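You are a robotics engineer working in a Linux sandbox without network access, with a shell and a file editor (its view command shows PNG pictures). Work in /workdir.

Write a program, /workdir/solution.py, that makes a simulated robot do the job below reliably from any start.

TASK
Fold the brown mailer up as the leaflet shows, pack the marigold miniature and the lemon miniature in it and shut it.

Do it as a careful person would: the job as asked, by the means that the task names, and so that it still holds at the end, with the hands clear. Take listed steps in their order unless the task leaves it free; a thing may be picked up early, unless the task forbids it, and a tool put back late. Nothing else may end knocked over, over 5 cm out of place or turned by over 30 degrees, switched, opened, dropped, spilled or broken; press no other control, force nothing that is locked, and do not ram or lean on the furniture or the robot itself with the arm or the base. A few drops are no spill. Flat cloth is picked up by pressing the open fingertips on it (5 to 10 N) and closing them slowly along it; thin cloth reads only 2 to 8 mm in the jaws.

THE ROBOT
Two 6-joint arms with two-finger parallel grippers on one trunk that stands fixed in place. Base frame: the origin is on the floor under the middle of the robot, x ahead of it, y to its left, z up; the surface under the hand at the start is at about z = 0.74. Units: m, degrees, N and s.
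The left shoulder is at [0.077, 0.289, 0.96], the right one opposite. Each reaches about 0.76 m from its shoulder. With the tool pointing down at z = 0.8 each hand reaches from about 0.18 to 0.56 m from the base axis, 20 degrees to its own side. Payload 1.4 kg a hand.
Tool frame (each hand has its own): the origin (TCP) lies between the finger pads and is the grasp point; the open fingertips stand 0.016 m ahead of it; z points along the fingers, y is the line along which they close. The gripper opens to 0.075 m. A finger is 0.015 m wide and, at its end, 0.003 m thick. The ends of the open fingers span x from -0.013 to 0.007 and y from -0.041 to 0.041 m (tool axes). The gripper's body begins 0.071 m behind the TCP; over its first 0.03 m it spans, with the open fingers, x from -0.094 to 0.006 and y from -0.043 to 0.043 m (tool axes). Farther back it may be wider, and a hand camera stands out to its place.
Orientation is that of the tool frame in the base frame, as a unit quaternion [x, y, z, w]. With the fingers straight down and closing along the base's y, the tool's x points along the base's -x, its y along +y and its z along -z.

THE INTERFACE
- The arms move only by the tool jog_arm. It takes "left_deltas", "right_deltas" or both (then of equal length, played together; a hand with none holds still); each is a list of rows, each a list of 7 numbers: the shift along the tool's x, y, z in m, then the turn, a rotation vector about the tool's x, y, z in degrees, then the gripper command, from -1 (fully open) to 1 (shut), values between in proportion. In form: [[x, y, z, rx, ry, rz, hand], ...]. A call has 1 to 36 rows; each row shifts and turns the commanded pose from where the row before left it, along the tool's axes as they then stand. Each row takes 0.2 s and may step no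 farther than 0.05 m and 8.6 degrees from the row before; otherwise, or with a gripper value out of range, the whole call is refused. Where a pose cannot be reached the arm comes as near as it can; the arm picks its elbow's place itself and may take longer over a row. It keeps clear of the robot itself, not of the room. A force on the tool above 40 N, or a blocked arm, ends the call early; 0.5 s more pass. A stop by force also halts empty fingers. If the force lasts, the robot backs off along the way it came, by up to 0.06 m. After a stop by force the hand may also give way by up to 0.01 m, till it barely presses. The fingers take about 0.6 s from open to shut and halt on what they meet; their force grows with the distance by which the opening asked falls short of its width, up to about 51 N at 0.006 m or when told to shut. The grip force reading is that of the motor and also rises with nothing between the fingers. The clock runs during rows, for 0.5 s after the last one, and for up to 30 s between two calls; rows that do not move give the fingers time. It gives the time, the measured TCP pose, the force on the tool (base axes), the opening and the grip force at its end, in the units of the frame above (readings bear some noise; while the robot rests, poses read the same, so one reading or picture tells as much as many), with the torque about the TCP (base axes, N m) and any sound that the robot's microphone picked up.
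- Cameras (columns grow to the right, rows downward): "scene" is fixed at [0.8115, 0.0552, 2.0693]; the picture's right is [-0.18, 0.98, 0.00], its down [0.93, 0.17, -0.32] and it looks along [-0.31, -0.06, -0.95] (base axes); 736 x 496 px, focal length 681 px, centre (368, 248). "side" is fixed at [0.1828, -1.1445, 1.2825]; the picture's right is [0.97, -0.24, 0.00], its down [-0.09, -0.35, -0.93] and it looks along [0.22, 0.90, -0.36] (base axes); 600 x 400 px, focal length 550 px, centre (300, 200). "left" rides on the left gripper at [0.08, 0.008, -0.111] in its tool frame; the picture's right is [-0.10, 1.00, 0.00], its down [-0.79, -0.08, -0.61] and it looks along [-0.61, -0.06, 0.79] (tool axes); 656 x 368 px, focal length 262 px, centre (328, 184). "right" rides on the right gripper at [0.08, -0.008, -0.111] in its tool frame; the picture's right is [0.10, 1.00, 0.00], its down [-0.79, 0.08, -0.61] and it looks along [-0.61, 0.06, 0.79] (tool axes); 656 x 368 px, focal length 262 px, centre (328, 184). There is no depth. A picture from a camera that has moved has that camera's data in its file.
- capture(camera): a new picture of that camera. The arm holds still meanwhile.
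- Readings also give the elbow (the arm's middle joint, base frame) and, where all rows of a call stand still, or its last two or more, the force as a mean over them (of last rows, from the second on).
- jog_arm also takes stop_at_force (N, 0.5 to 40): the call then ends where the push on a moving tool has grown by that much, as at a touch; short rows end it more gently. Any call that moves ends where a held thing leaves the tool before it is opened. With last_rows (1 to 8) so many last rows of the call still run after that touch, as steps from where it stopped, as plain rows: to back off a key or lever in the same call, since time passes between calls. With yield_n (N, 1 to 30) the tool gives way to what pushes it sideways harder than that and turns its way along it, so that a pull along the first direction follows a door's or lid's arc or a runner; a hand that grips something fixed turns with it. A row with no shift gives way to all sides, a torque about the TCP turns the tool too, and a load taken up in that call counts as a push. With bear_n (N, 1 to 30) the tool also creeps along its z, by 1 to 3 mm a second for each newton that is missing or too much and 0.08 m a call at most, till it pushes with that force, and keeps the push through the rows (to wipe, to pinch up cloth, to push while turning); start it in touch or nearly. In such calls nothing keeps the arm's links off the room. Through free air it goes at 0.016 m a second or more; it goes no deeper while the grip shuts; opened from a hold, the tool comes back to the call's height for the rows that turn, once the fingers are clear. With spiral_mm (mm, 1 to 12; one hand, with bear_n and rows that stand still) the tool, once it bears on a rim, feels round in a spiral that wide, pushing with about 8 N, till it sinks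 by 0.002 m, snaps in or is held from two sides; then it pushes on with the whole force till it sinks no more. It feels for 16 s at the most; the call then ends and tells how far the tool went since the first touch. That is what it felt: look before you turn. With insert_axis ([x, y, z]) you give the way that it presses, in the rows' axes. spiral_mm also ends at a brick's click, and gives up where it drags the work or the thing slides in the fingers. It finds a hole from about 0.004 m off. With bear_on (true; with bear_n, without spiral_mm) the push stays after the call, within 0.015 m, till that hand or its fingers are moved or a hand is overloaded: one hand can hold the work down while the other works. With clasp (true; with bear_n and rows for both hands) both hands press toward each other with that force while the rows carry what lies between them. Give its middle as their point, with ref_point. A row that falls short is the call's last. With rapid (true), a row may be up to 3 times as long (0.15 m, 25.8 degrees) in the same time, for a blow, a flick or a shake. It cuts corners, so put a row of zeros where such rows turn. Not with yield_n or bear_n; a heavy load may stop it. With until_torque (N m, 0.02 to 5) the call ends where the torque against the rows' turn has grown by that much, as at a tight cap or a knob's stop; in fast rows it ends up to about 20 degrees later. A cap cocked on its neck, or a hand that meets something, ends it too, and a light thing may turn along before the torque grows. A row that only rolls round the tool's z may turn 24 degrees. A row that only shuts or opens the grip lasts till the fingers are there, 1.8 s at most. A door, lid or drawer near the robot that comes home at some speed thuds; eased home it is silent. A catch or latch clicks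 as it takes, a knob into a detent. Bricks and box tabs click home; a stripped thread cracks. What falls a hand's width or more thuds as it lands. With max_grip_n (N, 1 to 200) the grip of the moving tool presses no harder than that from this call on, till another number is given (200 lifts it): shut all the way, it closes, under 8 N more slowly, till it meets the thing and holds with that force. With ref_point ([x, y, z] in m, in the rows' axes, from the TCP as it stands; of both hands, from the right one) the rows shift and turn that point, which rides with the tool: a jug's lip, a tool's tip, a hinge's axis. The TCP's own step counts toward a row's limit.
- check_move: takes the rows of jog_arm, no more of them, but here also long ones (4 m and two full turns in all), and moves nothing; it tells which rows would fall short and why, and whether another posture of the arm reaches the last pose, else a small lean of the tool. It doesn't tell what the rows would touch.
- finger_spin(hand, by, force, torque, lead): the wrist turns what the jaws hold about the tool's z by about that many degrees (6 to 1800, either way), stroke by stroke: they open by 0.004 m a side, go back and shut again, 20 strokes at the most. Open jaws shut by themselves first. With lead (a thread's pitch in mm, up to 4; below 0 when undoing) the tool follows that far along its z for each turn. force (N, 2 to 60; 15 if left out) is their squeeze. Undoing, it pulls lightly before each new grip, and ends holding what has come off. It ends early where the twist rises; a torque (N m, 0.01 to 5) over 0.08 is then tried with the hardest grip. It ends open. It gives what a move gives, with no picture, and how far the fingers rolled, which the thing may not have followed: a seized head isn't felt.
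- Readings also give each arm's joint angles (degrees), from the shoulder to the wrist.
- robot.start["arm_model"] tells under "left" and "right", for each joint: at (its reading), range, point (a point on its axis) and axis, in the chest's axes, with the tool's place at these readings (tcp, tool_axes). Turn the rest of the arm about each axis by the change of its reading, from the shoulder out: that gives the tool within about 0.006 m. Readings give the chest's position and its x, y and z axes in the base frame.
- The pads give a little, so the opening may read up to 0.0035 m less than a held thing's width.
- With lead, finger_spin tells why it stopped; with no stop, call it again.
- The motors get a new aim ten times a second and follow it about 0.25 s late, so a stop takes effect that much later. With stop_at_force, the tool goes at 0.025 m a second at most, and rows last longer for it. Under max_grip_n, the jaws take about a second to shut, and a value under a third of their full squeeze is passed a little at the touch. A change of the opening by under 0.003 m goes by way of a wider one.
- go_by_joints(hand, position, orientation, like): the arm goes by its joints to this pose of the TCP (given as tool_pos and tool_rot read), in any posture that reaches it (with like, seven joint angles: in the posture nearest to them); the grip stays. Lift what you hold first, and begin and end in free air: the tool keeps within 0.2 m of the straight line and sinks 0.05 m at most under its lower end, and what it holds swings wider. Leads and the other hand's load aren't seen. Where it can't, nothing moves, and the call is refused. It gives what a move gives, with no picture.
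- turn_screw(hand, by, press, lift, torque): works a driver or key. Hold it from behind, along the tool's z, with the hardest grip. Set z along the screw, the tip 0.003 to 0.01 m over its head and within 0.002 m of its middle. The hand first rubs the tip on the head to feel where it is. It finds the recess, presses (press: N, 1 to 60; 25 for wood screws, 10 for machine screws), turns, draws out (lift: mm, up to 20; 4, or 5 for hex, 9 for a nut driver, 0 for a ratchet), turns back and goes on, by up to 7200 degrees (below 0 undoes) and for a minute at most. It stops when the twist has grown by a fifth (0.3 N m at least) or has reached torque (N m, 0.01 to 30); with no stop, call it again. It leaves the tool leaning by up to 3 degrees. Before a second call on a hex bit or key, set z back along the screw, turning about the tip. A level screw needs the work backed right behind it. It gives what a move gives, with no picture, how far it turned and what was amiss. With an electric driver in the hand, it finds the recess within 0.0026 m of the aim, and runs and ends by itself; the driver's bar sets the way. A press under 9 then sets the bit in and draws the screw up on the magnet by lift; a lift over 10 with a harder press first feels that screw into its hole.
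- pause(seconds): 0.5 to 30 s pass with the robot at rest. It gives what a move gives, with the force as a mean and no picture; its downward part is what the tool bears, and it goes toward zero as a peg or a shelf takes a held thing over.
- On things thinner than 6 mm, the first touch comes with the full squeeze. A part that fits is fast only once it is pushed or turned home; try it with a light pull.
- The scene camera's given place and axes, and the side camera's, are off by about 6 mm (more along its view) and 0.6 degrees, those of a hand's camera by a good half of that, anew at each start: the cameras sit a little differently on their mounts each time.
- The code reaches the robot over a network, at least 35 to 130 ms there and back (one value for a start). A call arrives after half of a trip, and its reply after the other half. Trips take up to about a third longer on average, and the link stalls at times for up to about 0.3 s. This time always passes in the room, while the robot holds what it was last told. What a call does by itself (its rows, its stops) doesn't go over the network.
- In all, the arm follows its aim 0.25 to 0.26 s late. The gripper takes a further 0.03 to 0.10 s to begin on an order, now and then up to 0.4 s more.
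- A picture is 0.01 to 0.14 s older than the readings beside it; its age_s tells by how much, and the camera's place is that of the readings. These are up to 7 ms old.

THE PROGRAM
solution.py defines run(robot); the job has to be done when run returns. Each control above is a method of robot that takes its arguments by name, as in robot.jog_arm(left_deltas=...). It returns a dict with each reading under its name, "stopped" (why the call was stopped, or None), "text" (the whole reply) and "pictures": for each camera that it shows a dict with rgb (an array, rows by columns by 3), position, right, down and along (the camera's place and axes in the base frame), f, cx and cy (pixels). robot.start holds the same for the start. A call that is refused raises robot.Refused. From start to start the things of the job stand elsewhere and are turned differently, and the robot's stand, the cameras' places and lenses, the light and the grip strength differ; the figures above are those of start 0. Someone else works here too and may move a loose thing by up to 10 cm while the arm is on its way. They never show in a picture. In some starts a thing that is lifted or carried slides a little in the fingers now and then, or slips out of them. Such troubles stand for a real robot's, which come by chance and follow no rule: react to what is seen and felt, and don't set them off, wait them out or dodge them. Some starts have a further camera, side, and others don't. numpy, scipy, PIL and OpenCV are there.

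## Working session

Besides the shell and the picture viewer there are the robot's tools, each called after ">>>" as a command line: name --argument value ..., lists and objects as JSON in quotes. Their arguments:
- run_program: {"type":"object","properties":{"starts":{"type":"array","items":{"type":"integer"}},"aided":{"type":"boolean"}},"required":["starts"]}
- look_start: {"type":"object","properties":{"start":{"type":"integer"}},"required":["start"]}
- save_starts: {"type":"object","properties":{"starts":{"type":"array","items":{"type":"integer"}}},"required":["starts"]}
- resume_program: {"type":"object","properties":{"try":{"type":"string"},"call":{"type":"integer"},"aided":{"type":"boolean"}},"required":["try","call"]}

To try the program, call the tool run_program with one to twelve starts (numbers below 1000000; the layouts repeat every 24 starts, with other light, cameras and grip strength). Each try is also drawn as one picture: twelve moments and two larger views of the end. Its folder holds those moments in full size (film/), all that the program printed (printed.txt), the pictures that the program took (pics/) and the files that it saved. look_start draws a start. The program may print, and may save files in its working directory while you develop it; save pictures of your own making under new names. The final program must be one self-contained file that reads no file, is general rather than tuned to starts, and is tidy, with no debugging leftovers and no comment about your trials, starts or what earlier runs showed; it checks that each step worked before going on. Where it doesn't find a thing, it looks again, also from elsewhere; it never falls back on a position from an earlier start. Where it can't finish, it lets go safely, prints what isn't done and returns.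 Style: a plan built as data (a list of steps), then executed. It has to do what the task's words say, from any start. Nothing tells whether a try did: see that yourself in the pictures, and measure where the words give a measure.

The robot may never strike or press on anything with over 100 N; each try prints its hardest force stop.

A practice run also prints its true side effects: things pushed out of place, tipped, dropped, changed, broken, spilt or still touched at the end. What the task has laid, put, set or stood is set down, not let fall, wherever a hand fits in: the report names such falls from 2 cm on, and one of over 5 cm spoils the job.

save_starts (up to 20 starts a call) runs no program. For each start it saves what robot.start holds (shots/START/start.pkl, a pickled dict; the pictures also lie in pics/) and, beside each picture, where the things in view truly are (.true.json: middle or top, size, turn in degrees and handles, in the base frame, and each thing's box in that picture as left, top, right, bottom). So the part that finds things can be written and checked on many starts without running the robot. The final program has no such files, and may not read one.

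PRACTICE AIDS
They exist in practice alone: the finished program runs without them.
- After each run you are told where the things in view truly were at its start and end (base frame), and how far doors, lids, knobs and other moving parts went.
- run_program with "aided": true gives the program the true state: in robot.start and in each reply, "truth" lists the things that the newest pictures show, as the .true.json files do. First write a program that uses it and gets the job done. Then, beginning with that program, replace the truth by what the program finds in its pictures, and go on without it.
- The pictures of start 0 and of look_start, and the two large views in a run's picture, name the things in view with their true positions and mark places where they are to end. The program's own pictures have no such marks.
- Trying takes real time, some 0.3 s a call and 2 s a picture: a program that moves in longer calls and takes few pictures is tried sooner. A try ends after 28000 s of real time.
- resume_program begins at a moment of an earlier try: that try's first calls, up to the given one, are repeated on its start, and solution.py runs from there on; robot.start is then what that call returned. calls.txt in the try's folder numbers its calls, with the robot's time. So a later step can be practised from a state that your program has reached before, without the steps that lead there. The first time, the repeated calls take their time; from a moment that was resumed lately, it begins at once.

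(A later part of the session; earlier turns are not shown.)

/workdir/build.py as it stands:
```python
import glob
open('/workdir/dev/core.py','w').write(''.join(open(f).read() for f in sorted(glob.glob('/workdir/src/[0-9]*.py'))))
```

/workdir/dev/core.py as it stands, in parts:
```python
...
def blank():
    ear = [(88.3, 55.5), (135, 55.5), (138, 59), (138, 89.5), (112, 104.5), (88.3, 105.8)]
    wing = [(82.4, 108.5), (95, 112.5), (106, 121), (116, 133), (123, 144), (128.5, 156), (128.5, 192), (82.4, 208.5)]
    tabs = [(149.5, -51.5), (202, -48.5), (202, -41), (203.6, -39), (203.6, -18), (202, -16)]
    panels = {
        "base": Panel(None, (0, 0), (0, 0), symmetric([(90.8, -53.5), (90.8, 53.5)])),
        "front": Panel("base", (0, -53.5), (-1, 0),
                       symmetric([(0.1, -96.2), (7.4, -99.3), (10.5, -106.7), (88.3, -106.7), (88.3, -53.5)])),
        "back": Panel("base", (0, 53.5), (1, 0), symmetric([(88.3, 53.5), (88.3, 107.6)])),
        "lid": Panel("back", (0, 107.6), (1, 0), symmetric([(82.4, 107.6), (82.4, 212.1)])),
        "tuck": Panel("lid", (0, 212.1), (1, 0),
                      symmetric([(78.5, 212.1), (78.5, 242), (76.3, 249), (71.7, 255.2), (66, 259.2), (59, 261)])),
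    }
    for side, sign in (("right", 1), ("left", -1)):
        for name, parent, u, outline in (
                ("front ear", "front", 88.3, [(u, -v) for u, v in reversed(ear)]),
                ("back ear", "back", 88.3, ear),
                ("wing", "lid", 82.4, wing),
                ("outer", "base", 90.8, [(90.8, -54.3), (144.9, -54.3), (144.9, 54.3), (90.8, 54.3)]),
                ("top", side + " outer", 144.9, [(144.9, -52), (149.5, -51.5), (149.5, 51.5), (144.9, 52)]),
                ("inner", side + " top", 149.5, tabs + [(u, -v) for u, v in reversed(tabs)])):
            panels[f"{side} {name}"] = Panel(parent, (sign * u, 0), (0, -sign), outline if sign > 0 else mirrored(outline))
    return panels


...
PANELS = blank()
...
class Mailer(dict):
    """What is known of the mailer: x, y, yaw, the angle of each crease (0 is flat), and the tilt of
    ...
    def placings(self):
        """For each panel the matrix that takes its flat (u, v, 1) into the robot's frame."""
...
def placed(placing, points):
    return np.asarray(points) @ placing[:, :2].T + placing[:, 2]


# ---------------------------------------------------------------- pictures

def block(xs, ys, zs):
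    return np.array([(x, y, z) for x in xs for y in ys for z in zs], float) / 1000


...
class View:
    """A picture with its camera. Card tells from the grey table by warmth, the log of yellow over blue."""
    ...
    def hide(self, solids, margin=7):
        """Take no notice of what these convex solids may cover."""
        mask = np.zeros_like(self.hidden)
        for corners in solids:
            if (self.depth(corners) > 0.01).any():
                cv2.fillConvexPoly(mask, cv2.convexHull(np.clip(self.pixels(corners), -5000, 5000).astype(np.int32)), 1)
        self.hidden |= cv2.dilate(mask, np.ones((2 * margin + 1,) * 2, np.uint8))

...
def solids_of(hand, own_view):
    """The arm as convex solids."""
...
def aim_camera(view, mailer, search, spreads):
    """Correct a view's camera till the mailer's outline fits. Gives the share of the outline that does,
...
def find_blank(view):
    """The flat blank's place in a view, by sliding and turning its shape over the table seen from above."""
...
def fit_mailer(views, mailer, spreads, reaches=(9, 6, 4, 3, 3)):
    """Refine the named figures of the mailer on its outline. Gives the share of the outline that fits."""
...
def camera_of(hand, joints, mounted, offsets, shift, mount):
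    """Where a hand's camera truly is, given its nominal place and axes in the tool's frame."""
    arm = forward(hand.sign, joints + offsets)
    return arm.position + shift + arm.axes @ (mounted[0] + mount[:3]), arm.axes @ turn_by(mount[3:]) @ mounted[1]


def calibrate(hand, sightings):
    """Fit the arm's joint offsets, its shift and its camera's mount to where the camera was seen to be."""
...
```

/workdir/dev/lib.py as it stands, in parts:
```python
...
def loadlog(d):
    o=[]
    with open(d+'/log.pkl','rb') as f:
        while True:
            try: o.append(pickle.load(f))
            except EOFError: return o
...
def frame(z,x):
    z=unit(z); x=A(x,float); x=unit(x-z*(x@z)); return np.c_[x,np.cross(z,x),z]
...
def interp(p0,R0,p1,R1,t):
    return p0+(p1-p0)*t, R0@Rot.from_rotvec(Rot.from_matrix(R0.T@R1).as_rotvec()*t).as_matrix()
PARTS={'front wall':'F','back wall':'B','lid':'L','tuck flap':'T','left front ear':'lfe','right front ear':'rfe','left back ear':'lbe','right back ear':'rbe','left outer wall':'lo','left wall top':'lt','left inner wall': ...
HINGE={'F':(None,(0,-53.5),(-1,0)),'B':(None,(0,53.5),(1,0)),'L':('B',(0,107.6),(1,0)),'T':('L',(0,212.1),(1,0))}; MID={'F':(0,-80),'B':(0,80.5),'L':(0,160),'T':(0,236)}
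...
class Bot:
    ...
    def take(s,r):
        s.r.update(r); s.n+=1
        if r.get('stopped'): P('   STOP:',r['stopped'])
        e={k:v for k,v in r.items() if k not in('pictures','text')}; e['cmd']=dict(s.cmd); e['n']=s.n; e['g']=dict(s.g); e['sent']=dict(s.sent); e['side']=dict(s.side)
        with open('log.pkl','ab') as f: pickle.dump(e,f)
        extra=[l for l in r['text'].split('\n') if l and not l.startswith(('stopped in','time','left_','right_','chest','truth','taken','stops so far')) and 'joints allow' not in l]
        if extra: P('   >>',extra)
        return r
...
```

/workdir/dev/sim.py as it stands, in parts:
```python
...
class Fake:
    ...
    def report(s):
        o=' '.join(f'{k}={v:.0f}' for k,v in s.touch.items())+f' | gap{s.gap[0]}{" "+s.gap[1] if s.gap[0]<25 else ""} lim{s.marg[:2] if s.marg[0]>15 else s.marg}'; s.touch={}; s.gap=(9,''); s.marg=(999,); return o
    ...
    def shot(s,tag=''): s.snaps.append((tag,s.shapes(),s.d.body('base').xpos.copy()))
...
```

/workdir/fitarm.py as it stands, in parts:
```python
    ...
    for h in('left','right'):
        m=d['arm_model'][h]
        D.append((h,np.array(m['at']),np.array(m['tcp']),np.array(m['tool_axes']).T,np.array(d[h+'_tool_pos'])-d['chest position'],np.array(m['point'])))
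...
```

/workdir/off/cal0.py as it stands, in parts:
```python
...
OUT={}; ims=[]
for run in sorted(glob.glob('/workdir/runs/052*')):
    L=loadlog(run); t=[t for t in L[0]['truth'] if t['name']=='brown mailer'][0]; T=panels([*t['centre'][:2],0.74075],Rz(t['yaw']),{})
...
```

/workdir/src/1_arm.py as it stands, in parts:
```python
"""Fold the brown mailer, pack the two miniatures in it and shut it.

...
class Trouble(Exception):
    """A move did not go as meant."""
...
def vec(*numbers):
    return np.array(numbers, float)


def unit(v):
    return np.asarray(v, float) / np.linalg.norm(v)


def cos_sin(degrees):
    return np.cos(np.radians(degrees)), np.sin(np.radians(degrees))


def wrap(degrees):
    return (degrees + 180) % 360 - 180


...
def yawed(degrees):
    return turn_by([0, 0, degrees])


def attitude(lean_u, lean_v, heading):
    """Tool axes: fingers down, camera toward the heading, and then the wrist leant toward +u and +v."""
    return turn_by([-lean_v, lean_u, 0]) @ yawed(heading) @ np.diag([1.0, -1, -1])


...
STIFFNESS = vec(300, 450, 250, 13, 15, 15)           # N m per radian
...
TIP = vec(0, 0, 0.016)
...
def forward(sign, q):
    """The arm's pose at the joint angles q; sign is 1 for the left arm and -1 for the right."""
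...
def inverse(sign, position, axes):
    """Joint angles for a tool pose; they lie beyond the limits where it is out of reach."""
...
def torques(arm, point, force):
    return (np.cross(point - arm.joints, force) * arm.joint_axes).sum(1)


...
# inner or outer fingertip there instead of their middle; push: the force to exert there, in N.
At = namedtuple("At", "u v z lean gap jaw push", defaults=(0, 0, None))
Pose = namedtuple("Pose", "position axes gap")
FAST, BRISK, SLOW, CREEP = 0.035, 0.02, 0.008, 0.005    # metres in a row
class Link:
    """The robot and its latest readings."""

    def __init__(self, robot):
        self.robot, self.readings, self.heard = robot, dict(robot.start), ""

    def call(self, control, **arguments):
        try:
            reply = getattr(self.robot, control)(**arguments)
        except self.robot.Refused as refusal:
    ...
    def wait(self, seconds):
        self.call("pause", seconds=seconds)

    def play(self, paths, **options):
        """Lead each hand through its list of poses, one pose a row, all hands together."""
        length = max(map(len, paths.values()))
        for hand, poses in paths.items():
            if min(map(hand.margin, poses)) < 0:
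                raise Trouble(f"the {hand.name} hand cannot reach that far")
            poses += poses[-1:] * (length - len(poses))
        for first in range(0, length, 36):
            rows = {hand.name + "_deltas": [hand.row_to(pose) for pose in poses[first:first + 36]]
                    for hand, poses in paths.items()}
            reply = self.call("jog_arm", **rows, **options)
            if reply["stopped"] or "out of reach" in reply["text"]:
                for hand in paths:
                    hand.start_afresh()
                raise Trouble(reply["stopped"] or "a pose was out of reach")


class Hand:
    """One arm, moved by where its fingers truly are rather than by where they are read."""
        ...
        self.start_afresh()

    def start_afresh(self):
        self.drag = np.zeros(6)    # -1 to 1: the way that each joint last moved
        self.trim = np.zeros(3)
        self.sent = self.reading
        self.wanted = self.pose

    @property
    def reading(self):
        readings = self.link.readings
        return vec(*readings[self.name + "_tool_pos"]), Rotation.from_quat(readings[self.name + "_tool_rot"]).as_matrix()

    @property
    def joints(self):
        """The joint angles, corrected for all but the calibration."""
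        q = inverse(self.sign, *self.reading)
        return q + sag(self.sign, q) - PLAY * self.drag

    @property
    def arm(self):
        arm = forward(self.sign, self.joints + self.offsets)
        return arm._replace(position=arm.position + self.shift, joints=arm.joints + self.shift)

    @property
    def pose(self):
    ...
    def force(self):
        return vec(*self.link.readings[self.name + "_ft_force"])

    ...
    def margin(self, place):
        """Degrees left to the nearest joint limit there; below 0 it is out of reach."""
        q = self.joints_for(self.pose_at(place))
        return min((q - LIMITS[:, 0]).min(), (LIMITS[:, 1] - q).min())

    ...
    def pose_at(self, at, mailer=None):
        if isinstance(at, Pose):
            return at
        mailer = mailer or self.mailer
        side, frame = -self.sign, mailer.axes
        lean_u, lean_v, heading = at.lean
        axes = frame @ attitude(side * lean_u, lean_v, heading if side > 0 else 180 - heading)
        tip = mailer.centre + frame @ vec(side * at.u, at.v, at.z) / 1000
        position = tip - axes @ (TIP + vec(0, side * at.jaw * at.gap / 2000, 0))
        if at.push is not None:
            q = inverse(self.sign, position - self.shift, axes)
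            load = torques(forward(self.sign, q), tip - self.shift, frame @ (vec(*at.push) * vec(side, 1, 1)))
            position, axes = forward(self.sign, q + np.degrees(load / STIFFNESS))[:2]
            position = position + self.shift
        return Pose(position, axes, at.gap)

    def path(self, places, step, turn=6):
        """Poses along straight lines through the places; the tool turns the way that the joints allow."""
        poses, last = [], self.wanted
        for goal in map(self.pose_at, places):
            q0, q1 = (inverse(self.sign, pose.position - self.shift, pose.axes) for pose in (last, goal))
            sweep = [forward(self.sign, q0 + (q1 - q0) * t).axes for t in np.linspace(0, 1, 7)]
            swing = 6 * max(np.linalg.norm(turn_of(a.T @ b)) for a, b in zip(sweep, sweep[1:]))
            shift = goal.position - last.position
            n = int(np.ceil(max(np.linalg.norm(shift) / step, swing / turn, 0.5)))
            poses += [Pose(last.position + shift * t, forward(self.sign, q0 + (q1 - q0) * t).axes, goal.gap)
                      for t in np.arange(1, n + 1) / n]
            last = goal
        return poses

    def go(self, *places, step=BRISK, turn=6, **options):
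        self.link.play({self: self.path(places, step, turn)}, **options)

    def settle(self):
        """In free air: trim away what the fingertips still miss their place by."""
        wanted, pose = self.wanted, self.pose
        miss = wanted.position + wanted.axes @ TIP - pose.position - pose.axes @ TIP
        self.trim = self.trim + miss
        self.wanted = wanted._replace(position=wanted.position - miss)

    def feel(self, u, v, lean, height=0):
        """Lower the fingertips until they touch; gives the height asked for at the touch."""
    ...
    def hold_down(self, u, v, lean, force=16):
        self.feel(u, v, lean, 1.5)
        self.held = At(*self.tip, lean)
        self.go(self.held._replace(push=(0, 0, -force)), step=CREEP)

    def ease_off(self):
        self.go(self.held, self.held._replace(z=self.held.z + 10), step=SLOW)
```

```bash
cd /workdir; cat > src/4_watch.py <<'EOF'


# ---------------------------------------------------------------- knowing where things are

SURVEY_FRAME = Mailer(dict(x=0.42, yaw=-90))
SURVEY = (At(110, -40, 90, (10, 10, 15)), At(150, -50, 130, (-20, 0, 15)), At(170, -30, 120, (-10, -50, 300)),
          At(70, -70, 90, (50, -10, 270)), At(90, 0, 80, (0, -10, 270)), At(150, -70, 90, (50, 10, 195)),
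          At(60, -50, 120, (30, -40, 225)), At(0, -10, 100, (-20, -30, 240)), At(70, 0, 130, (50, 10, 180)))
REST = At(400, -120, 215, (0, 0, 270))


class Watcher:
    """The robot with its hands and cameras, and what it knows of the mailer."""

    def __init__(self, robot):
        self.link, self.mailer = Link(robot), Mailer()
        self.left, self.right = self.hands = [Hand(self.link, name, self.mailer) for name in ("left", "right")]
        self.fixed = {name: None for name in ("scene", "side") if name in robot.start["pictures"]}

    def other(self, hand):
        return self.right if hand is self.left else self.left

    def together(self, moves, step=BRISK, **options):
        self.link.play({hand: hand.path(places, step) for hand, places in moves.items()}, **options)

    def rest(self):
        self.together({hand: [hand.pose_at(REST, SURVEY_FRAME)] for hand in self.hands}, step=FAST)

    def view(self, camera):
        view = View(self.link.call("capture", camera=camera)["pictures"][camera])
        if self.fixed.get(camera):
            view.position, view.axes = self.fixed[camera]
        for hand in self.hands:
            if hand.name == camera:
                position, axes = hand.reading
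                view.mounted = axes.T @ (view.position - position), axes.T @ view.axes
                view.position, view.axes = camera_of(hand, hand.joints, view.mounted, hand.offsets, hand.shift, hand.mount)
            view.hide(solids_of(hand, hand.name == camera))
        return view

    def find_mailer(self):
        view = self.view("scene")
        self.mailer.update(zip(("x", "y", "yaw"), find_blank(view)[1:]))
        if fit_mailer([view], self.mailer, dict(x=0.02, y=0.02, yaw=5)) < 0.5:
            raise Trouble("found no flat mailer")
        return view

    def survey(self, hand):
        """Calibrate an arm by looking at the flat blank in several postures."""
        sightings = []
        for place in SURVEY:
            hand.go(hand.pose_at(place, SURVEY_FRAME), step=FAST)
            view = self.view(hand.name)
            share, information = aim_camera(view, self.mailer, (14, 6, 6, 3)[min(len(sightings), 3)], vec(5, 5, 5, 0.02, 0.02, 0.02))
            if share > 0.55:
                noise = np.linalg.inv(information) + np.diag(vec(0.12, 0.12, 0.12, 0.0005, 0.0005, 0.0005) ** 2)
                sightings.append((hand.joints, view.mounted, view.position, view.axes, np.linalg.cholesky(np.linalg.inv(noise)).T / 1.5))
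                calibrate(hand, sightings)
                hand.wanted = hand.pose
        hand.go(hand.pose_at(REST, SURVEY_FRAME), step=FAST)
        if len(sightings) < 6:
            raise Trouble(f"the {hand.name} camera made out too little of the mailer")

    def calibrate_all(self):
        self.rest()
        view = self.find_mailer()
        aim_camera(view, self.mailer, 0, vec(0.6, 0.6, 0.6, 0.006, 0.006, 0.012))
        self.fixed["scene"] = view.position, view.axes
        if "side" in self.fixed:
            view = self.view("side")
            aim_camera(view, self.mailer, 2.5, vec(0.8, 0.8, 0.8, 0.02, 0.02, 0.008))
            self.fixed["side"] = view.position, view.axes
        for hand in self.hands:
            self.survey(hand)

    def look(self, **spreads):
        fit_mailer([self.view(camera) for camera in self.fixed], self.mailer, dict(x=0.01, y=0.01, yaw=4, **spreads))
EOF
cat > src/5_fold.py <<'EOF'


# ---------------------------------------------------------------- folding

UP = vec(0, 0, 1)


class Flap:
    """Fingertip places on a panel that lies toward `out` from its hinge when flat."""

    def __init__(self, hinge, out):
        self.hinge, self.out = vec(*hinge, 0), vec(*out, 0)

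    def directions(self, angle):
        c, s = cos_sin(angle)
        return self.out * c + UP * s, UP * c - self.out * s

    def behind(self, angle, radius, lean, force=0):
        along, onward = self.directions(angle)
        return At(*self.hinge + radius * along - 3 * onward, lean, push=force * onward)

    def on_edge(self, angle, radius, height, lean, force):
        along, onward = self.directions(angle)
        return At(*self.hinge + radius * along + 3 * self.out + height * UP, lean, push=1.5 * (angle > 0) * onward - force * along)


ON_BACK_WALL = (0, 92, (0, 48, 0))
ON_LID = (0, 196, (0, 40, 0))
ON_FLAP = (176, 0, (34, -4, -45))
INSIDE = (42, -9, (12, -28, -90))

# The ear's angle and the lean of the finger that pushes it there
EAR_SWEEPS = {
    "back": ((-20, 32, 8, 210), (10, 32, 8, 210), (35, 40, -8, 225), (60, 40, -24, 225),
             (80, 40, -32, 225), (100, 40, -32, 225), (125, 32, -32, 212), (152, 24, -32, 200)),
    "front": ((-20, 0, -40, 210), (10, 8, -40, 210), (35, 16, -40, 210), (60, 24, -32, 210),
              (80, 32, -24, 210), (100, 32, -16, 210), (125, 32, -8, 210), (152, 32, 0, 210)),
}


class Folder(Watcher):
    @property
    def lid_hand(self):
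        return self.left if self.mailer.axes[1, 1] > 0 else self.right

    def drag_blank(self, goal):
        """Press two fingers on the blank and slide it toward a place, by a turn of 70 degrees at most."""
        mailer = self.mailer
        turn, shift = np.clip(wrap(goal["yaw"] - mailer["yaw"]), -70, 70), goal.centre - mailer.centre

        def spot(hand, t):
            return mailer.centre + shift * t + yawed(turn * (t - 0.5)) @ vec(0, hand.sign * 0.085, 0)

        def place(hand, t, z, press=0, pull=0):
            return hand.upright(spot(hand, t) + UP * z / 1000, pull * unit(spot(hand, t + 0.01) - spot(hand, t)) - press * UP)

        self.together({hand: [place(hand, 0, 60), place(hand, 0, 12)] for hand in self.hands}, step=FAST)
        for hand in self.hands:
            hand.settle()
        self.together({hand: [place(hand, 0, 1.5), place(hand, 0, 1.5, 7)] for hand in self.hands}, step=CREEP)
        self.together({hand: [place(hand, t, 1.5, 7, 3.5) for t in np.linspace(0, 1, 9)] for hand in self.hands}, step=0.004)
        self.together({hand: [hand.upright(hand.fingertips), hand.upright(hand.fingertips + 0.06 * UP)] for hand in self.hands}, step=SLOW)

    def lay_sideways(self):
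        self.look()
        goal = Mailer(dict(x=0.39, y=-0.01, yaw=0) if wrap(self.mailer["yaw"] + 90) > 0 else dict(x=0.39, y=0.01, yaw=180))
        for _ in range(6):
            if np.linalg.norm(goal.centre - self.mailer.centre) < 0.015 and abs(wrap(goal["yaw"] - self.mailer["yaw"])) < 5:
                return
            self.drag_blank(goal)
            self.look()

    def lift_base(self):
        """Hold the back wall down and raise the base by the front wall's edge, so that a finger fits under it."""
        holder, hand = self.lid_hand, self.other(self.lid_hand)
        base, lean = Flap((-25, 53.5), (0, -1)), (0, 10, 180)
        self.together({hand: [At(-25, -150, 90, lean), At(-25, -121, 30, lean)],
                       holder: [At(0, 150, 110, ON_BACK_WALL[2]), At(0, 92, 35, ON_BACK_WALL[2])]}, step=FAST)
        holder.hold_down(*ON_BACK_WALL)
        self.look()
        z = hand.feel(-25, -121, lean)
        hand.go(At(-25, -110, z, lean), base.on_edge(0, 160.2, z, lean, 7), step=CREEP)
        hand.go(*(base.on_edge(angle, 160.2, z, (0, tilt, 180), force) for angle, tilt, force in
                  ((1, 10, 7), (2, 10, 7), (3.5, 10, 7), (6, 10, 7), (15, 10, 7), (27, 6, 7), (44, 0, 5.5))), step=0.007)
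        self.link.wait(3)
        hand.go(base.on_edge(36, 160.2, z, (0, 0, 180), 2), At(-25, -125, 100, (0, -5, 180)), At(-25, -140, 70, (0, -15, 180)), step=0.012)

    def crease_back(self):
        """Fold the base over onto the lid, far enough for the crease to stay square."""
        holder, hand = self.lid_hand, self.other(self.lid_hand)
        base = Flap((-10, 53.5), (0, -1))

        def sweep(*rows, step):
            hand.go(*(base.behind(angle, radius, (0, -tilt, 180), force) for angle, radius, tilt, force in rows), step=step)

        hand.go(At(-10, -130, 22, (0, -38, 180)), At(-10, -115, 18, (0, -40, 180)))
        hand.settle()
        hand.go(At(-10, -84, 16, (0, -40, 180)), step=0.012)
        sweep((20, 133, 40, 1), (40, 130, 40, 1), (55, 128, 40, 2), (85, 128, 40, 2), (100, 128, 38, 2), (122, 128, 32, 2), step=0.012)
        self.link.wait(5)
        sweep((102, 128, 36, 0), (82, 128, 40, 0), (62, 128, 42, 0), (52, 120, 46, 0), step=BRISK)
        holder.ease_off()
        holder.go(At(0, 110, 22, ON_BACK_WALL[2]), At(0, 196, 22, ON_LID[2]))
        holder.hold_down(*ON_LID, 14)
        sweep((50, 78, 50, 0), (70, 68, 48, 1), (90, 68, 44, 2), (110, 68, 38, 3), (125, 68, 32, 3), (140, 68, 26, 4), step=SLOW)
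        sweep((152, 68, 22, 6), step=0.004)
        self.link.wait(5)
        sweep((135, 68, 26, 0), (120, 68, 32, 0), (100, 68, 42, 0), (75, 68, 48, 0), (60, 108, 42, 0), step=0.015)
        holder.ease_off()

    def stand_up(self):
        """Pinch the front wall, tip the mailer back onto its base and turn its lid away from the robot."""
        hand, other, mailer = self.lid_hand, self.other(self.lid_hand), self.mailer
        self.together({hand: [At(24, 200, 120, (0, 30, 0)), At(24, 130, 195, (0, 26, 0), 75)],
                       other: [At(0, -100, 130, (0, -30, 180)), At(0, -220, 150, (0, -10, 180))]}, step=0.03)
        self.look()
        base = Flap((24, 53.5), (0, -1))

        def astride(radius, tilt, gap):
            return At(*base.hinge + radius * base.directions(mailer["tilt"])[0], (0, tilt, 0), gap)

        hand.go(astride(190, 24, 75))
        hand.settle()
        hand.go(astride(160, 20, 75), astride(128, 14, 75), step=0.012)
        hand.grip(0)
        hand.settle()
        up_the_wall = hand.tip[2] - 106

        def holding(angle, tilt, force=0, height=0, gap=0):
            along = base.directions(angle)[0]
            return At(*base.hinge + 107 * along + up_the_wall * vec(0, *cos_sin(90 - tilt)) + height * UP, (0, tilt, 0), gap, push=-force * along)

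        hand.go(holding(85, 12, 3), holding(70, 8, 3), holding(55, 6, 2), holding(40, 4, 1), holding(25, 3), holding(10, 3),
                holding(0, 3, height=3), step=0.01)
        change = dict(x=0.41 - mailer["x"], y=-mailer["y"], yaw=wrap(-90 - mailer["yaw"]))
        frames = [Mailer({key: mailer[key] + t * by for key, by in change.items()}) for t in np.linspace(0, 1, 10)]
        hand.go(*(hand.pose_at(holding(0, 3, height=3), frame) for frame in frames[1:]), step=0.012, turn=5)
        mailer.update(frames[-1], back=85, front=45)
        hand.go(holding(0, 3, height=1))
        hand.grip(75)
        hand.go(At(24, -65, 80, (0, 0, 0), 75))
        self.together({each: [At(230, -60, 130, (20, -4, -60))] for each in self.hands}, step=0.03)
        self.look()

    def hold_flap(self, hand):
        hand.go(At(200, -20, 100, ON_FLAP[2]), At(*ON_FLAP[:2], 35, ON_FLAP[2]), step=FAST)
        hand.hold_down(*ON_FLAP, 18)

    def leave_flap(self, hand):
        hand.ease_off()
        hand.go(At(200, -20, 100, ON_FLAP[2]))

    def hold_inside(self, hand):
        lean = INSIDE[2]
        hand.go(At(170, -50, 100, lean), At(42, -47, 80, lean), At(42, -20, 22, lean), step=0.025)
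        hand.hold_down(*INSIDE, 18)

    def leave_inside(self, hand):
        lean = INSIDE[2]
        hand.ease_off()
        hand.go(At(42, -20, 22, lean), At(42, -47, 80, lean), At(170, -50, 100, lean))

    def crease_front(self):
        hand, wall = self.right, Flap((20, -53.5), (0, -1))

        def sweep(*rows, step):
            hand.go(*(wall.behind(angle, radius, (8, -tilt, 0), force) for angle, radius, tilt, force in rows), step=step)

        self.hold_flap(self.left)
        self.look()
        hand.go(At(120, -100, 100, (15, -10, -15)), At(20, -115, 60, (8, -12, 0)), At(20, -112, 24, (8, -14, 0)), step=FAST)
        hand.settle()
        sweep((35, 42, 14, 0), (60, 38, 14, 3), (90, 38, 14, 5), (115, 38, 14, 5), (135, 38, 12, 6), step=SLOW)
        sweep((152, 38, 10, 9), step=0.004)
        self.link.wait(5)
        sweep((135, 38, 12, 0), (110, 38, 14, 0), (85, 40, 14, 0), (65, 44, 14, 0), (65, 85, 10, 0), step=0.012)
        hand.go(At(170, -60, 100, (25, -8, -60)), At(200, -20, 90, (32, -10, -100)), step=FAST)
        self.leave_flap(self.left)

    def fold_ear(self, hand, which):
        """Sweep an ear round with the very tip of the finger, low down, where it does not tip its wall."""
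        side = 1 if which == "back" else -1

        def behind(angle, lean_u, lean_v, heading, force=0):
            c, s = cos_sin(angle)
            back = vec(s, side * c, 0)
            corners = 1000 * block((-7, 6), (-3, 3), (0,)) @ attitude(lean_u, lean_v, heading).T
            place = (vec(88.3, side * 53.5, 7 - corners[:, 2].min()) + np.interp(angle, (55, 152), (30, 34)) * vec(c, -side * s, 0)
                     + (0.75 - (corners @ back).min()) * back)
            return At(*place, (lean_u, lean_v, heading), push=-force * back)

        sweep = EAR_SWEEPS[which]
        lean = sweep[0][1:]
        if which == "back":
            hand.go(At(190, 30, 70, lean), At(175, 80, 40, lean), At(160, 84, 14, lean), step=0.025)
            hand.settle()
            hand.go(At(122, 84, 12, lean), step=0.012)
        else:
            hand.go(At(175, -30, 60, (20, -25, 212)), At(165, -70, 50, lean), At(125, -86, 35, lean), At(118, -82, 14, lean), step=0.025)
            hand.settle()
        hand.go(*(behind(*row, 2 * (row[0] > 0)) for row in sweep[:6]), step=0.007, turn=4)
        hand.go(*(behind(*row, 2) for row in sweep[6:]), step=CREEP)
        self.link.wait(4)
        hand.go(*(behind(*row) for row in sweep[6:3:-1]), step=SLOW)
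        hand.go(At(150, 10 if which == "back" else -25, 35, sweep[4][1:]))

    def fold_ears(self, hand):
        self.hold_inside(self.other(hand))
        self.look()
        self.fold_ear(hand, "back")
        self.fold_ear(hand, "front")
        hand.go(At(190, -20, 90, (30, -10, -100)))
        self.leave_inside(self.other(hand))
EOF
python - <<'EOF'
import re
p='/workdir/src/1_arm.py'; s=open(p).read()
s=s.replace('''    @property
    def tip(self):
        """The fingertips' place in the mailer's frame."""
        pose = self.pose
        return 1000 * self.mailer.axes.T @ (pose.position + pose.axes @ TIP - self.mailer.centre) * vec(-self.sign, 1, 1)
''','''    @property
    def fingertips(self):
        pose = self.pose
        return pose.position + pose.axes @ TIP

    @property
    def tip(self):
        """The fingertips' place in the mailer's frame."""
        return 1000 * self.mailer.axes.T @ (self.fingertips - self.mailer.centre) * vec(-self.sign, 1, 1)
''')
s=s.replace('''        if at.push is not None:
            q = inverse(self.sign, position - self.shift, axes)
            load = torques(forward(self.sign, q), tip - self.shift, frame @ (vec(*at.push) * vec(side, 1, 1)))
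            position, axes = forward(self.sign, q + np.degrees(load / STIFFNESS))[:2]
            position = position + self.shift
        return Pose(position, axes, at.gap)
''','''        return self.pushing(Pose(position, axes, at.gap), frame @ (vec(*at.push) * vec(side, 1, 1)))

    def pushing(self, pose, force):
        """The pose to ask for so that the fingertips, held at the given one, exert the force."""
        if not np.any(force):
            return pose
        q = inverse(self.sign, pose.position - self.shift, pose.axes)
        load = torques(forward(self.sign, q), pose.position + pose.axes @ TIP - self.shift, force)
        arm = forward(self.sign, q + np.degrees(load / STIFFNESS))
        return Pose(arm.position + self.shift, arm.axes, pose.gap)

    def upright(self, tip, force=0, heading=180, gap=0):
        """The pose with the fingertips at a point of the robot's frame that leans least toward the shoulder."""
        inward = unit(vec(0.06, self.sign * 0.3) - tip[:2])
        for lean in range(0, 50, 2):
            axes = attitude(*lean * inward, heading)
            pose = Pose(tip - axes @ TIP, axes, gap)
            if self.margin(pose) > 6:
                break
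        return self.pushing(pose, force)
''')
s=s.replace('defaults=(0, 0, None))','defaults=(0, 0, (0, 0, 0)))')
s=s.replace('''        wanted, pose = self.wanted, self.pose
        miss = wanted.position + wanted.axes @ TIP - pose.position - pose.axes @ TIP
        self.trim = self.trim + miss
        self.wanted = wanted._replace(position=wanted.position - miss)
''','''        wanted = self.wanted
        miss = wanted.position + wanted.axes @ TIP - self.fingertips
        self.trim = self.trim + miss
        self.wanted = wanted._replace(position=wanted.position - miss)

    def grip(self, gap, **options):
        self.link.play({self: [self.wanted._replace(gap=gap)] * 4}, **options)
''')
open(p,'w').write(s)
EOF
cat > dev/dbg.py <<'EOF'
"development harness: logs every call, lets the truth stand in for look(), resumes from a logged state"
import sys,os,pickle,inspect,copy,time
import numpy as np, core
from core import *
np.set_printoptions(precision=1,suppress=True,linewidth=200)
def P(*a):
    with open('out.txt','a') as f: print(*a,file=f)
SHORT={'front':'F','back':'B','lid':'L','tuck':'T'}
for s in('left','right'):
    for a,b in(('front ear','fe'),('back ear','be'),('wing','w'),('outer','o'),('top','t'),('inner','i')): SHORT[f'{s} {a}']=s[0]+b
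LONG={v:k for k,v in SHORT.items()}
def key(n): return n[13:].replace('wall top','top').replace(' wall','').replace(' flap','').replace('lid wing','wing')
MID={k:(np.min(p.outline,0)+np.max(p.outline,0))/2 for k,p in PANELS.items()}
def chain(k): return [] if k=='base' else [k]+chain(PANELS[k].parent)
def loadlog(d):
    o=[]
    with open('/workdir/runs/'+d+'/log.pkl','rb') as f:
        while True:
            try: o.append(pickle.load(f))
            except EOFError: return o
def variant(): return int(os.getcwd().split('start')[-1])//24
class Halt(Exception): pass
SKIP=('link','mailer','left','right','hands','robot')
class Dev:
    def __init__(s,robot,resume=None,truth=True,cams=None):
        s.job=j=JOB[0](robot) if not resume else JOB[0](type('R',(),dict(start={'pictures':{},**robot.start})))
        j.link.robot=s.robot=robot; s.n=0; s.true=Mailer(); s.gauge=(np.zeros(3),0.); s.things={}; s.shown={}; s.cams=cams; s.t0=time.time()
        if resume:
            e=[e for e in loadlog(resume[0]) if e['n']==resume[1]][-1]; s.n=e['n']; s.gauge=e['gauge']; s.true.update(e['true']); s.things=e['things']
            j.mailer.update(e['mailer']); j.link.readings={**e['readings'],**robot.start}; vars(j).update(e['job'])
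            for h in j.hands: vars(h).update(e['hands'][h.name])
        s.absorb(robot.start); real=j.link.call; look=j.look
        def call(control,**kw):
            try: r=real(control,**kw)
            except Trouble as t: P('   REFUSED',str(t)[:300]); raise
            s.n+=1; s.absorb(r); s.log(control,kw,r); s.dump(control,kw); return r
        j.link.call=call
        def cheat(*a,**kw):
            if truth=='only':
                s.job.view('scene') if not hasattr(robot,'shot') else None; r=1
            else: r=look(*a,**kw); s.compare()
            if truth: j.mailer.update(s.true)
            s.dump('look',{}); return r
        j.look=cheat
        cal=j.calibrate_all
        def calibrate_all():
            cal(); s.gauge=(np.zeros(3),0.); s.absorb(j.link.readings,s.first); t=s.true; d=wrap(j.mailer['yaw']-t['yaw']); s.gauge=(j.mailer.centre-yawed(d)@t.centre,d); s.absorb(j.link.readings,s.first)
            P('gauge',1000*(j.mailer.centre-vec(*s.first[0]['centre'])),round(d,1),*[f'\n {h.name} {h.offsets} {h.shift*1000} {h.mount[:3]*1000} {h.mount[3:]}' for h in j.hands]); s.dump('cal',{})
        j.calibrate_all=calibrate_all; s.first=[t for t in robot.start.get('truth',[]) if t['name']=='brown mailer']
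    def dump(s,control,kw):
        j=s.job
        e=dict(n=s.n,control=control,camera=kw.get('camera'),gauge=s.gauge,true=dict(s.true),things=s.things,mailer=dict(j.mailer),readings={k:v for k,v in j.link.readings.items() if k not in('pictures','text','arm_model')},
               job={k:v for k,v in vars(j).items() if k not in SKIP and not callable(v)},hands={h.name:{k:v for k,v in vars(h).items() if k not in SKIP} for h in j.hands},where=s.where())
        with open('log.pkl','ab') as f: pickle.dump(e,f)
    def g(s,p): return s.gauge[0]+yawed(s.gauge[1])@vec(*p)
    def absorb(s,r,truth=None):
        T=truth or r.get('truth') or []; m=s.true; parts={key(t['name']):t for t in T if 'now' in t}
        m.update({k:t['now'] for k,t in parts.items()})
        for t in T:
            if 'miniature' in t['name']: s.things={**s.things,t['name'].split()[0]:(*s.g(t['centre']),t['yaw']+s.gauge[1],t['tilt'])}
            if t['name']=='brown mailer':
                m['yaw']=wrap(t['yaw']+s.gauge[1]); c=s.g(t['centre']); s.tilt=t['tilt']; m['tilt']=0
                if t['tilt']>3:
                    # lying on the back wall: the yaw comes from the hinges
                    ax=[p['axis'] for k,p in parts.items() if k in('back','lid','tuck') and 'axis' in p]+[-vec(*p['axis']) for k,p in parts.items() if k=='front' and 'axis' in p]
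                    if ax: m['yaw']=wrap(np.degrees(np.arctan2(ax[0][1],ax[0][0]))+s.gauge[1])
                    if abs(t['tilt']-m['back'])<12: m['tilt']=t['tilt']; c=c-m.axes@vec(0,0.0535*(1-cos_sin(t['tilt'])[0]),0)
                m['x'],m['y']=c[:2]; s.z=c[2]
        miss=sorted({p for k in parts for p in chain(k) if p not in parts})
        if miss and getattr(s,'tilt',9)<3 and all('centre' in t for t in parts.values()):
            x0=vec(*[m[k] for k in miss])
            def res(x):
                pl=Mailer({**m,**dict(zip(miss,x))}).placings(); return np.r_[np.concatenate([1000*(placed(pl[k],MID[k])-s.g(t['centre'])) for k,t in parts.items()]),0.05*(x-x0)]
            m.update(zip(miss,least_squares(res,x0,max_nfev=6).x))
    def where(s):
        f=sys._getframe(); o=[]
        while f:
            if f.f_code.co_filename.endswith('core.py') and f.f_code.co_name not in('call','play','go','together','sweep','<genexpr>','<listcomp>','view','wait'): o.append(f'{f.f_code.co_name}')
            f=f.f_back
        return '<'.join(o[:2])
    def rel(s):
        m,t=s.job.mailer,s.true; d=1000*m.axes.T@(t.centre-m.centre); return d[0],d[1],wrap(t['yaw']-m['yaw'])
    def compare(s):
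        m,t=s.job.mailer,s.true; P('   look err %.1f %.1f %.1f'%s.rel(),' '.join(f'{SHORT.get(k,k)}={t[k]:.0f}{m[k]-t[k]:+.0f}' for k in(*SHORT,'tilt') if abs(m[k]-t[k])>3))
    def state(s): return ' '.join(f'{SHORT[k]}={s.true[k]:.0f}' for k in SHORT if abs(s.true[k])>1.5)
    def log(s,control,kw,r):
        j=s.job
        if r.get('stopped'): P('   STOP:',r['stopped'][:140])
        extra=[l for l in r['text'].split('\n') if l and not l.startswith(('stopped in','time','left_','right_','chest','truth','taken','stops so far')) and 'joints allow' not in l]
        if extra: P('   >>',str(extra)[:260])
        if control=='capture': return
        ch={k:s.true[k] for k in SHORT if abs(s.true[k]-s.shown.get(k,0))>2.5}; s.shown.update(ch)
        o=f"[{s.n} {r['time']:.0f}s] {s.where()}{' wait' if control=='pause' else ''}: "+' '.join(f'{SHORT[k]}={v:.0f}' for k,v in ch.items()); d=s.rel()
        if max(map(abs,d))>1.5 or getattr(s,'tilt',0): o+=' box(%.0f %.0f %.0f t%.0f)'%(*d,getattr(s,'tilt',0))
        for h in j.hands:
            if h.name+'_deltas' in kw: o+=' %s(%.0f %.0f %.1f) F(%.0f %.0f %.0f)'%(h.name[0],*h.tip,*j.mailer.axes.T@h.force*[-h.sign,1,1])+(' o%.1f'%h.opening if h.opening>0.5 else '')
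        if hasattr(s.robot,'shot'): o+='  '+s.robot.report(); s.robot.shot(f'{s.n} {s.where()[:20]}')
        P(o)
    def mark(s,tag=''): P(f"== [{s.n}] {tag} ({s.true['x']:.3f} {s.true['y']:.3f} {s.true['yaw']:.0f}) {s.state()}  real {time.time()-s.t0:.0f}s")
    def do(s,*steps):
        for st in steps:
            n,*a=st.split(':'); getattr(s.job,n)(*[getattr(s.job,x) if x in('left','right') else eval(x) if x[-1].isdigit() else x for x in a]); s.mark(st)
    def need(s,**k):
        if any(s.true[LONG[n]]<v for n,v in k.items()): P('NOT MET',k); raise Halt
JOB=[getattr(core,'Job',None) or core.Folder]
def guard(f):
    def run(robot):
        try: f(robot)
        except Halt: P('HALT')
        except Trouble as e: P('TROUBLE',str(e)[:200])
    return run
EOF
python build.py; cat > solution.py <<'EOF'
import sys; sys.path.insert(0,'/workdir/dev')
from dbg import *
@guard
def run(robot):
    d=Dev(robot)
    d.do('calibrate_all','lay_sideways','lift_base'); d.need(B=10); d.do('crease_back'); d.need(B=70); d.do('stand_up','crease_front')
EOF
cat > o.sh <<'EOF'
#!/bin/bash
# o.sh [pattern to drop] [width] [lines] [run]
n=${4:-$(ls /workdir/runs | tail -1 | cut -c1-3)}
for d in /workdir/runs/${n}_*; do echo "#### $(basename $d)"; grep -v -E "${1:-zzzz}" $d/out.txt | cut -c1-${2:-150} | tail -${3:-70}; done
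EOF
python -c "
import sys; sys.path.insert(0,'dev'); import dbg"
```

```text
(no output)
```

```bash
cd /workdir; python - <<'EOF'
import json,os
for s in range(24):
    T={t['name']:t for t in json.load(open(f'shots/{s}/pics/000_scene.true.json'))['things']}
    b=T['brown mailer']; print(s,'side' if os.path.exists(f'shots/{s}/pics/000_side.png') else '    ',b['centre'][:2],int(b['yaw']),*[(T[k]['centre'][:2],int(T[k]['yaw'])) if k in T else None for k in('marigold miniature','lemon miniature')],[k for k in T if 'mailer' not in k and 'miniature' not in k])
EOF
```

```text
0 side [0.407, 0.022] -76 ([0.483, 0.322], -43) ([0.482, -0.346], 129) []
1 side [0.503, -0.051] -53 ([0.434, 0.288], 136) ([0.513, -0.344], -2) []
2 side [0.476, 0.084] -109 ([0.52, 0.394], 122) ([0.527, -0.284], -139) []
3 side [0.482, -0.013] 46 ([0.438, 0.36], -165) ([0.501, -0.237], -95) []
4 side [0.454, 0.009] -48 ([0.494, 0.405], 73) ([0.462, -0.319], -31) []
5 side [0.448, 0.084] -106 ([0.582, 0.341], -8) ([0.504, -0.31], -82) []
6 side [0.421, 0.023] -48 ([0.371, 0.352], 119) ([0.361, -0.411], -116) []
7 side [0.395, -0.053] -111 ([0.473, 0.331], -75) ([0.493, -0.232], 100) []
8 side [0.361, 0.083] -81 ([0.314, 0.395], 54) ([0.48, -0.251], -134) []
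9 side [0.346, 0.111] -70 ([0.361, 0.378], -159) ([0.484, -0.134], -76) []
10 side [0.545, 0.13] 33 ([0.525, 0.399], 131) ([0.53, -0.328], 91) []
11 side [0.461, 0.082] -88 ([0.535, 0.353], -55) ([0.469, -0.236], 50) []
12 side [0.456, -0.025] -99 ([0.505, 0.298], 61) ([0.582, -0.346], -21) []
13 side [0.488, 0.06] -31 ([0.413, 0.301], -41) ([0.463, -0.211], 159) []
14 side [0.453, 0.104] -116 ([0.501, 0.44], 69) ([0.416, -0.217], 54) []
15 side [0.448, 0.161] -147 ([0.417, 0.376], -105) ([0.537, -0.193], -67) []
16 side [0.485, 0.084] 14 ([0.551, 0.456], 65) ([0.546, -0.133], -178) []
17 side [0.464, -0.076] -86 ([0.479, 0.258], 84) ([0.525, -0.389], -166) []
18 side [0.392, 0.077] -71 ([0.538, 0.343], 82) ([0.5, -0.182], -153) []
19 side [0.451, 0.051] -64 ([0.521, 0.352], -50) ([0.446, -0.192], 53) []
20 side [0.452, -0.129] -117 ([0.409, 0.238], 137) ([0.486, -0.418], -75) []
21 side [0.49, 0.075] -75 ([0.44, 0.344], 88) ([0.545, -0.211], 178) []
22 side [0.543, 0.041] 23 ([0.395, 0.348], 87) ([0.508, -0.219], -164) []
23 side [0.417, 0.144] -116 ([0.452, 0.406], 17) ([0.418, -0.204], 41) []
```

>>> run_program --starts '[4]' --aided true

```text
start 4: the program crashed; ended at 3 s after 2 calls; force stops 0; side effects: none; picture: runs/053_start4/film.png
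truly, at the start (base frame, m): brown mailer middle [0.454, 0.009, 0.741], turned -48.0 degrees; marigold miniature middle [0.494, 0.405, 0.748], turned 73.0 degrees; brown mailer inside top [0.457, 0.012, 0.742], turned -48.0 degrees; lemon miniature middle [0.462, -0.319, 0.748], turned -31.0 degrees; brown mailer front wall middle [0.394, -0.045, 0.741], turned to 0.0 degrees (shut 90.0, open 0.0); brown mailer left front ear middle [0.32, 0.038, 0.741], turned to -0.0 degrees (shut 90.0, open 0.0); brown mailer right front ear middle [0.47, -0.127, 0.741], turned to -0.0 degrees (shut 90.0, open 0.0); brown mailer left inner wall middle [0.335, 0.139, 0.741], turned to 0.0 degrees (shut 90.0, open 0.0); brown mailer left wall top middle [0.354, 0.118, 0.741], turned to 0.0 degrees (shut 90.0, open 0.0); brown mailer left outer wall middle [0.374, 0.096, 0.741], turned to -0.0 degrees (shut 90.0, open 0.0); brown mailer left back ear middle [0.437, 0.145, 0.741], turned to 0.0 degrees (shut 90.0, open 0.0); brown mailer right outer wall middle [0.533, -0.078, 0.741], turned to -0.0 degrees (shut 90.0, open 0.0); brown mailer right wall top middle [0.553, -0.1, 0.741], turned to 0.0 degrees (shut 90.0, open 0.0); brown mailer right inner wall middle [0.572, -0.121, 0.741], turned to 0.0 degrees (shut 90.0, open 0.0); brown mailer back wall middle [0.513, 0.063, 0.741], turned to -0.0 degrees (shut 90.0, open 0.0); brown mailer left lid wing middle [0.504, 0.193, 0.741], turned to 0.0 degrees (shut 90.0, open 0.0)
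truly, at the end (base frame, m): brown mailer middle [0.454, 0.009, 0.741], turned -48.0 degrees; marigold miniature middle [0.494, 0.405, 0.748], turned 73.0 degrees; brown mailer inside top [0.457, 0.012, 0.742], turned -48.0 degrees; lemon miniature middle [0.462, -0.319, 0.748], turned -31.0 degrees; brown mailer left inner wall middle [0.335, 0.139, 0.741], turned to 0.0 degrees (shut 90.0, open 0.0); brown mailer left wall top middle [0.354, 0.118, 0.741], turned to 0.0 degrees (shut 90.0, open 0.0); brown mailer left back ear middle [0.437, 0.145, 0.741], turned to 0.0 degrees (shut 90.0, open 0.0); brown mailer left lid wing middle [0.504, 0.193, 0.741], turned to 0.0 degrees (shut 90.0, open 0.0); brown mailer left outer wall middle [0.374, 0.096, 0.741], turned to -0.0 degrees (shut 90.0, open 0.0); brown mailer right front ear middle [0.47, -0.127, 0.741], turned to -0.0 degrees (shut 90.0, open 0.0); brown mailer left front ear middle [0.32, 0.038, 0.741], turned to -0.0 degrees (shut 90.0, open 0.0); brown mailer front wall middle [0.394, -0.045, 0.741], turned to 0.0 degrees (shut 90.0, open 0.0)
truly, parts that move: brown mailer front wall turns from 90 (shut) to 0 (open) degrees: 0 at the start, 0 to 0 on the way, 0 at the end; brown mailer left front ear turns from 90 (shut) to 0 (open) degrees: -0 at the start, -0 to -0 on the way, -0 at the end; brown mailer right front ear turns from 90 (shut) to 0 (open) degrees: -0 at the start, -0 to -0 on the way, -0 at the end; brown mailer left inner wall turns from 90 (shut) to 0 (open) degrees: 0 at the start, 0 to 0 on the way, 0 at the end; brown mailer left wall top turns from 90 (shut) to 0 (open) degrees: 0 at the start, 0 to 0 on the way, 0 at the end; brown mailer left outer wall turns from 90 (shut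) to 0 (open) degrees: -0 at the start, -0 to -0 on the way, -0 at the end; brown mailer left back ear turns from 90 (shut) to 0 (open) degrees: 0 at the start, 0 to 0 on the way, 0 at the end; brown mailer right outer wall turns from 90 (shut) to 0 (open) degrees: -0 at the start, -0 to -0 on the way, -0 at the end
Traceback (most recent call last):
  File "/workdir/dev/dbg.py", line 108, in run
    try: f(robot)
         ~^^^^^^^
  File "solution.py", line 6, in run
    d.do('calibrate_all','lay_sideways','lift_base'); d.need(B=10); d.do('crease_back'); d.need(B=70); d.do('stand_up','crease_front')
    ~~~~^^^^^^^^^^^^^^^^^^^^^^^^^^^^^^^^^^^^^^^^^^^^
  File "/workdir/dev/dbg.py", line 102, in do
    n,*a=st.split(':'); getattr(s.job,n)(*[getattr(s.job,x) if x in('left','right') else eval(x) if x[-1].isdigit() else x for x in a]); s.mark(st)
                        ~~~~~~~~~~~~~~~~^^^^^^^^^^^^^^^^^^^^^^^^^^^^^^^^^^^^^^^^^^^^^^^^^^^^^^^^^^^^^^^^^^^^^^^^^^^^^^^^^^^^^^^^^^^^^^^
  File "/workdir/dev/dbg.py", line 47, in calibrate_all
    cal(); s.gauge=(np.zeros(3),0.); s.absorb(j.link.readings,s.first); t=s.true; d=wrap(j.mailer['yaw']-t['yaw']); s.gauge=(j.mailer.centre-yawed(d)@t.centre,d); s.absorb(j.link.readings,s.first)
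    ~~~^^
  File "/workdir/dev/core.py", line 659, in calibrate_all
    self.rest()
    ~~~~~~~~~^^
  File "/workdir/dev/core.py", line 621, in rest
    self.together({hand: [hand.pose_at(REST, SURVEY_FRAME)] for hand in self.hands}, step=FAST)
    ~~~~~~~~~~~~~^^^^^^^^^^^^^^^^^^^^^^^^^^^^^^^^^^^^^^^^^^^^^^^^^^^^^^^^^^^^^^^^^^^^^^^^^^^^^^
  File "/workdir/dev/core.py", line 618, in together
    self.link.play({hand: hand.path(places, step) for hand, places in moves.items()}, **options)
    ~~~~~~~~~~~~~~^^^^^^^^^^^^^^^^^^^^^^^^^^^^^^^^^^^^^^^^^^^^^^^^^^^^^^^^^^^^^^^^^^^^^^^^^^^^^^
  File "/workdir/dev/core.py", line 149, in play
    reply = self.call("jog_arm", **rows, **options)
  File "/workdir/dev/dbg.py", line 36, in call
    s.n+=1; s.absorb(r); s.log(control,kw,r); s.dump(control,kw); return r
                         ~~~~~^^^^^^^^^^^^^^
  File "/workdir/dev/dbg.py", line 97, in log
    if hasattr(s.robot,'shot'): o+='  '+s.robot.report(); s.robot.shot(f'{s.n} {s.where()[:20]}')
                                        ~~~~~~~~~~~~~~^^
Refused: no such method
```

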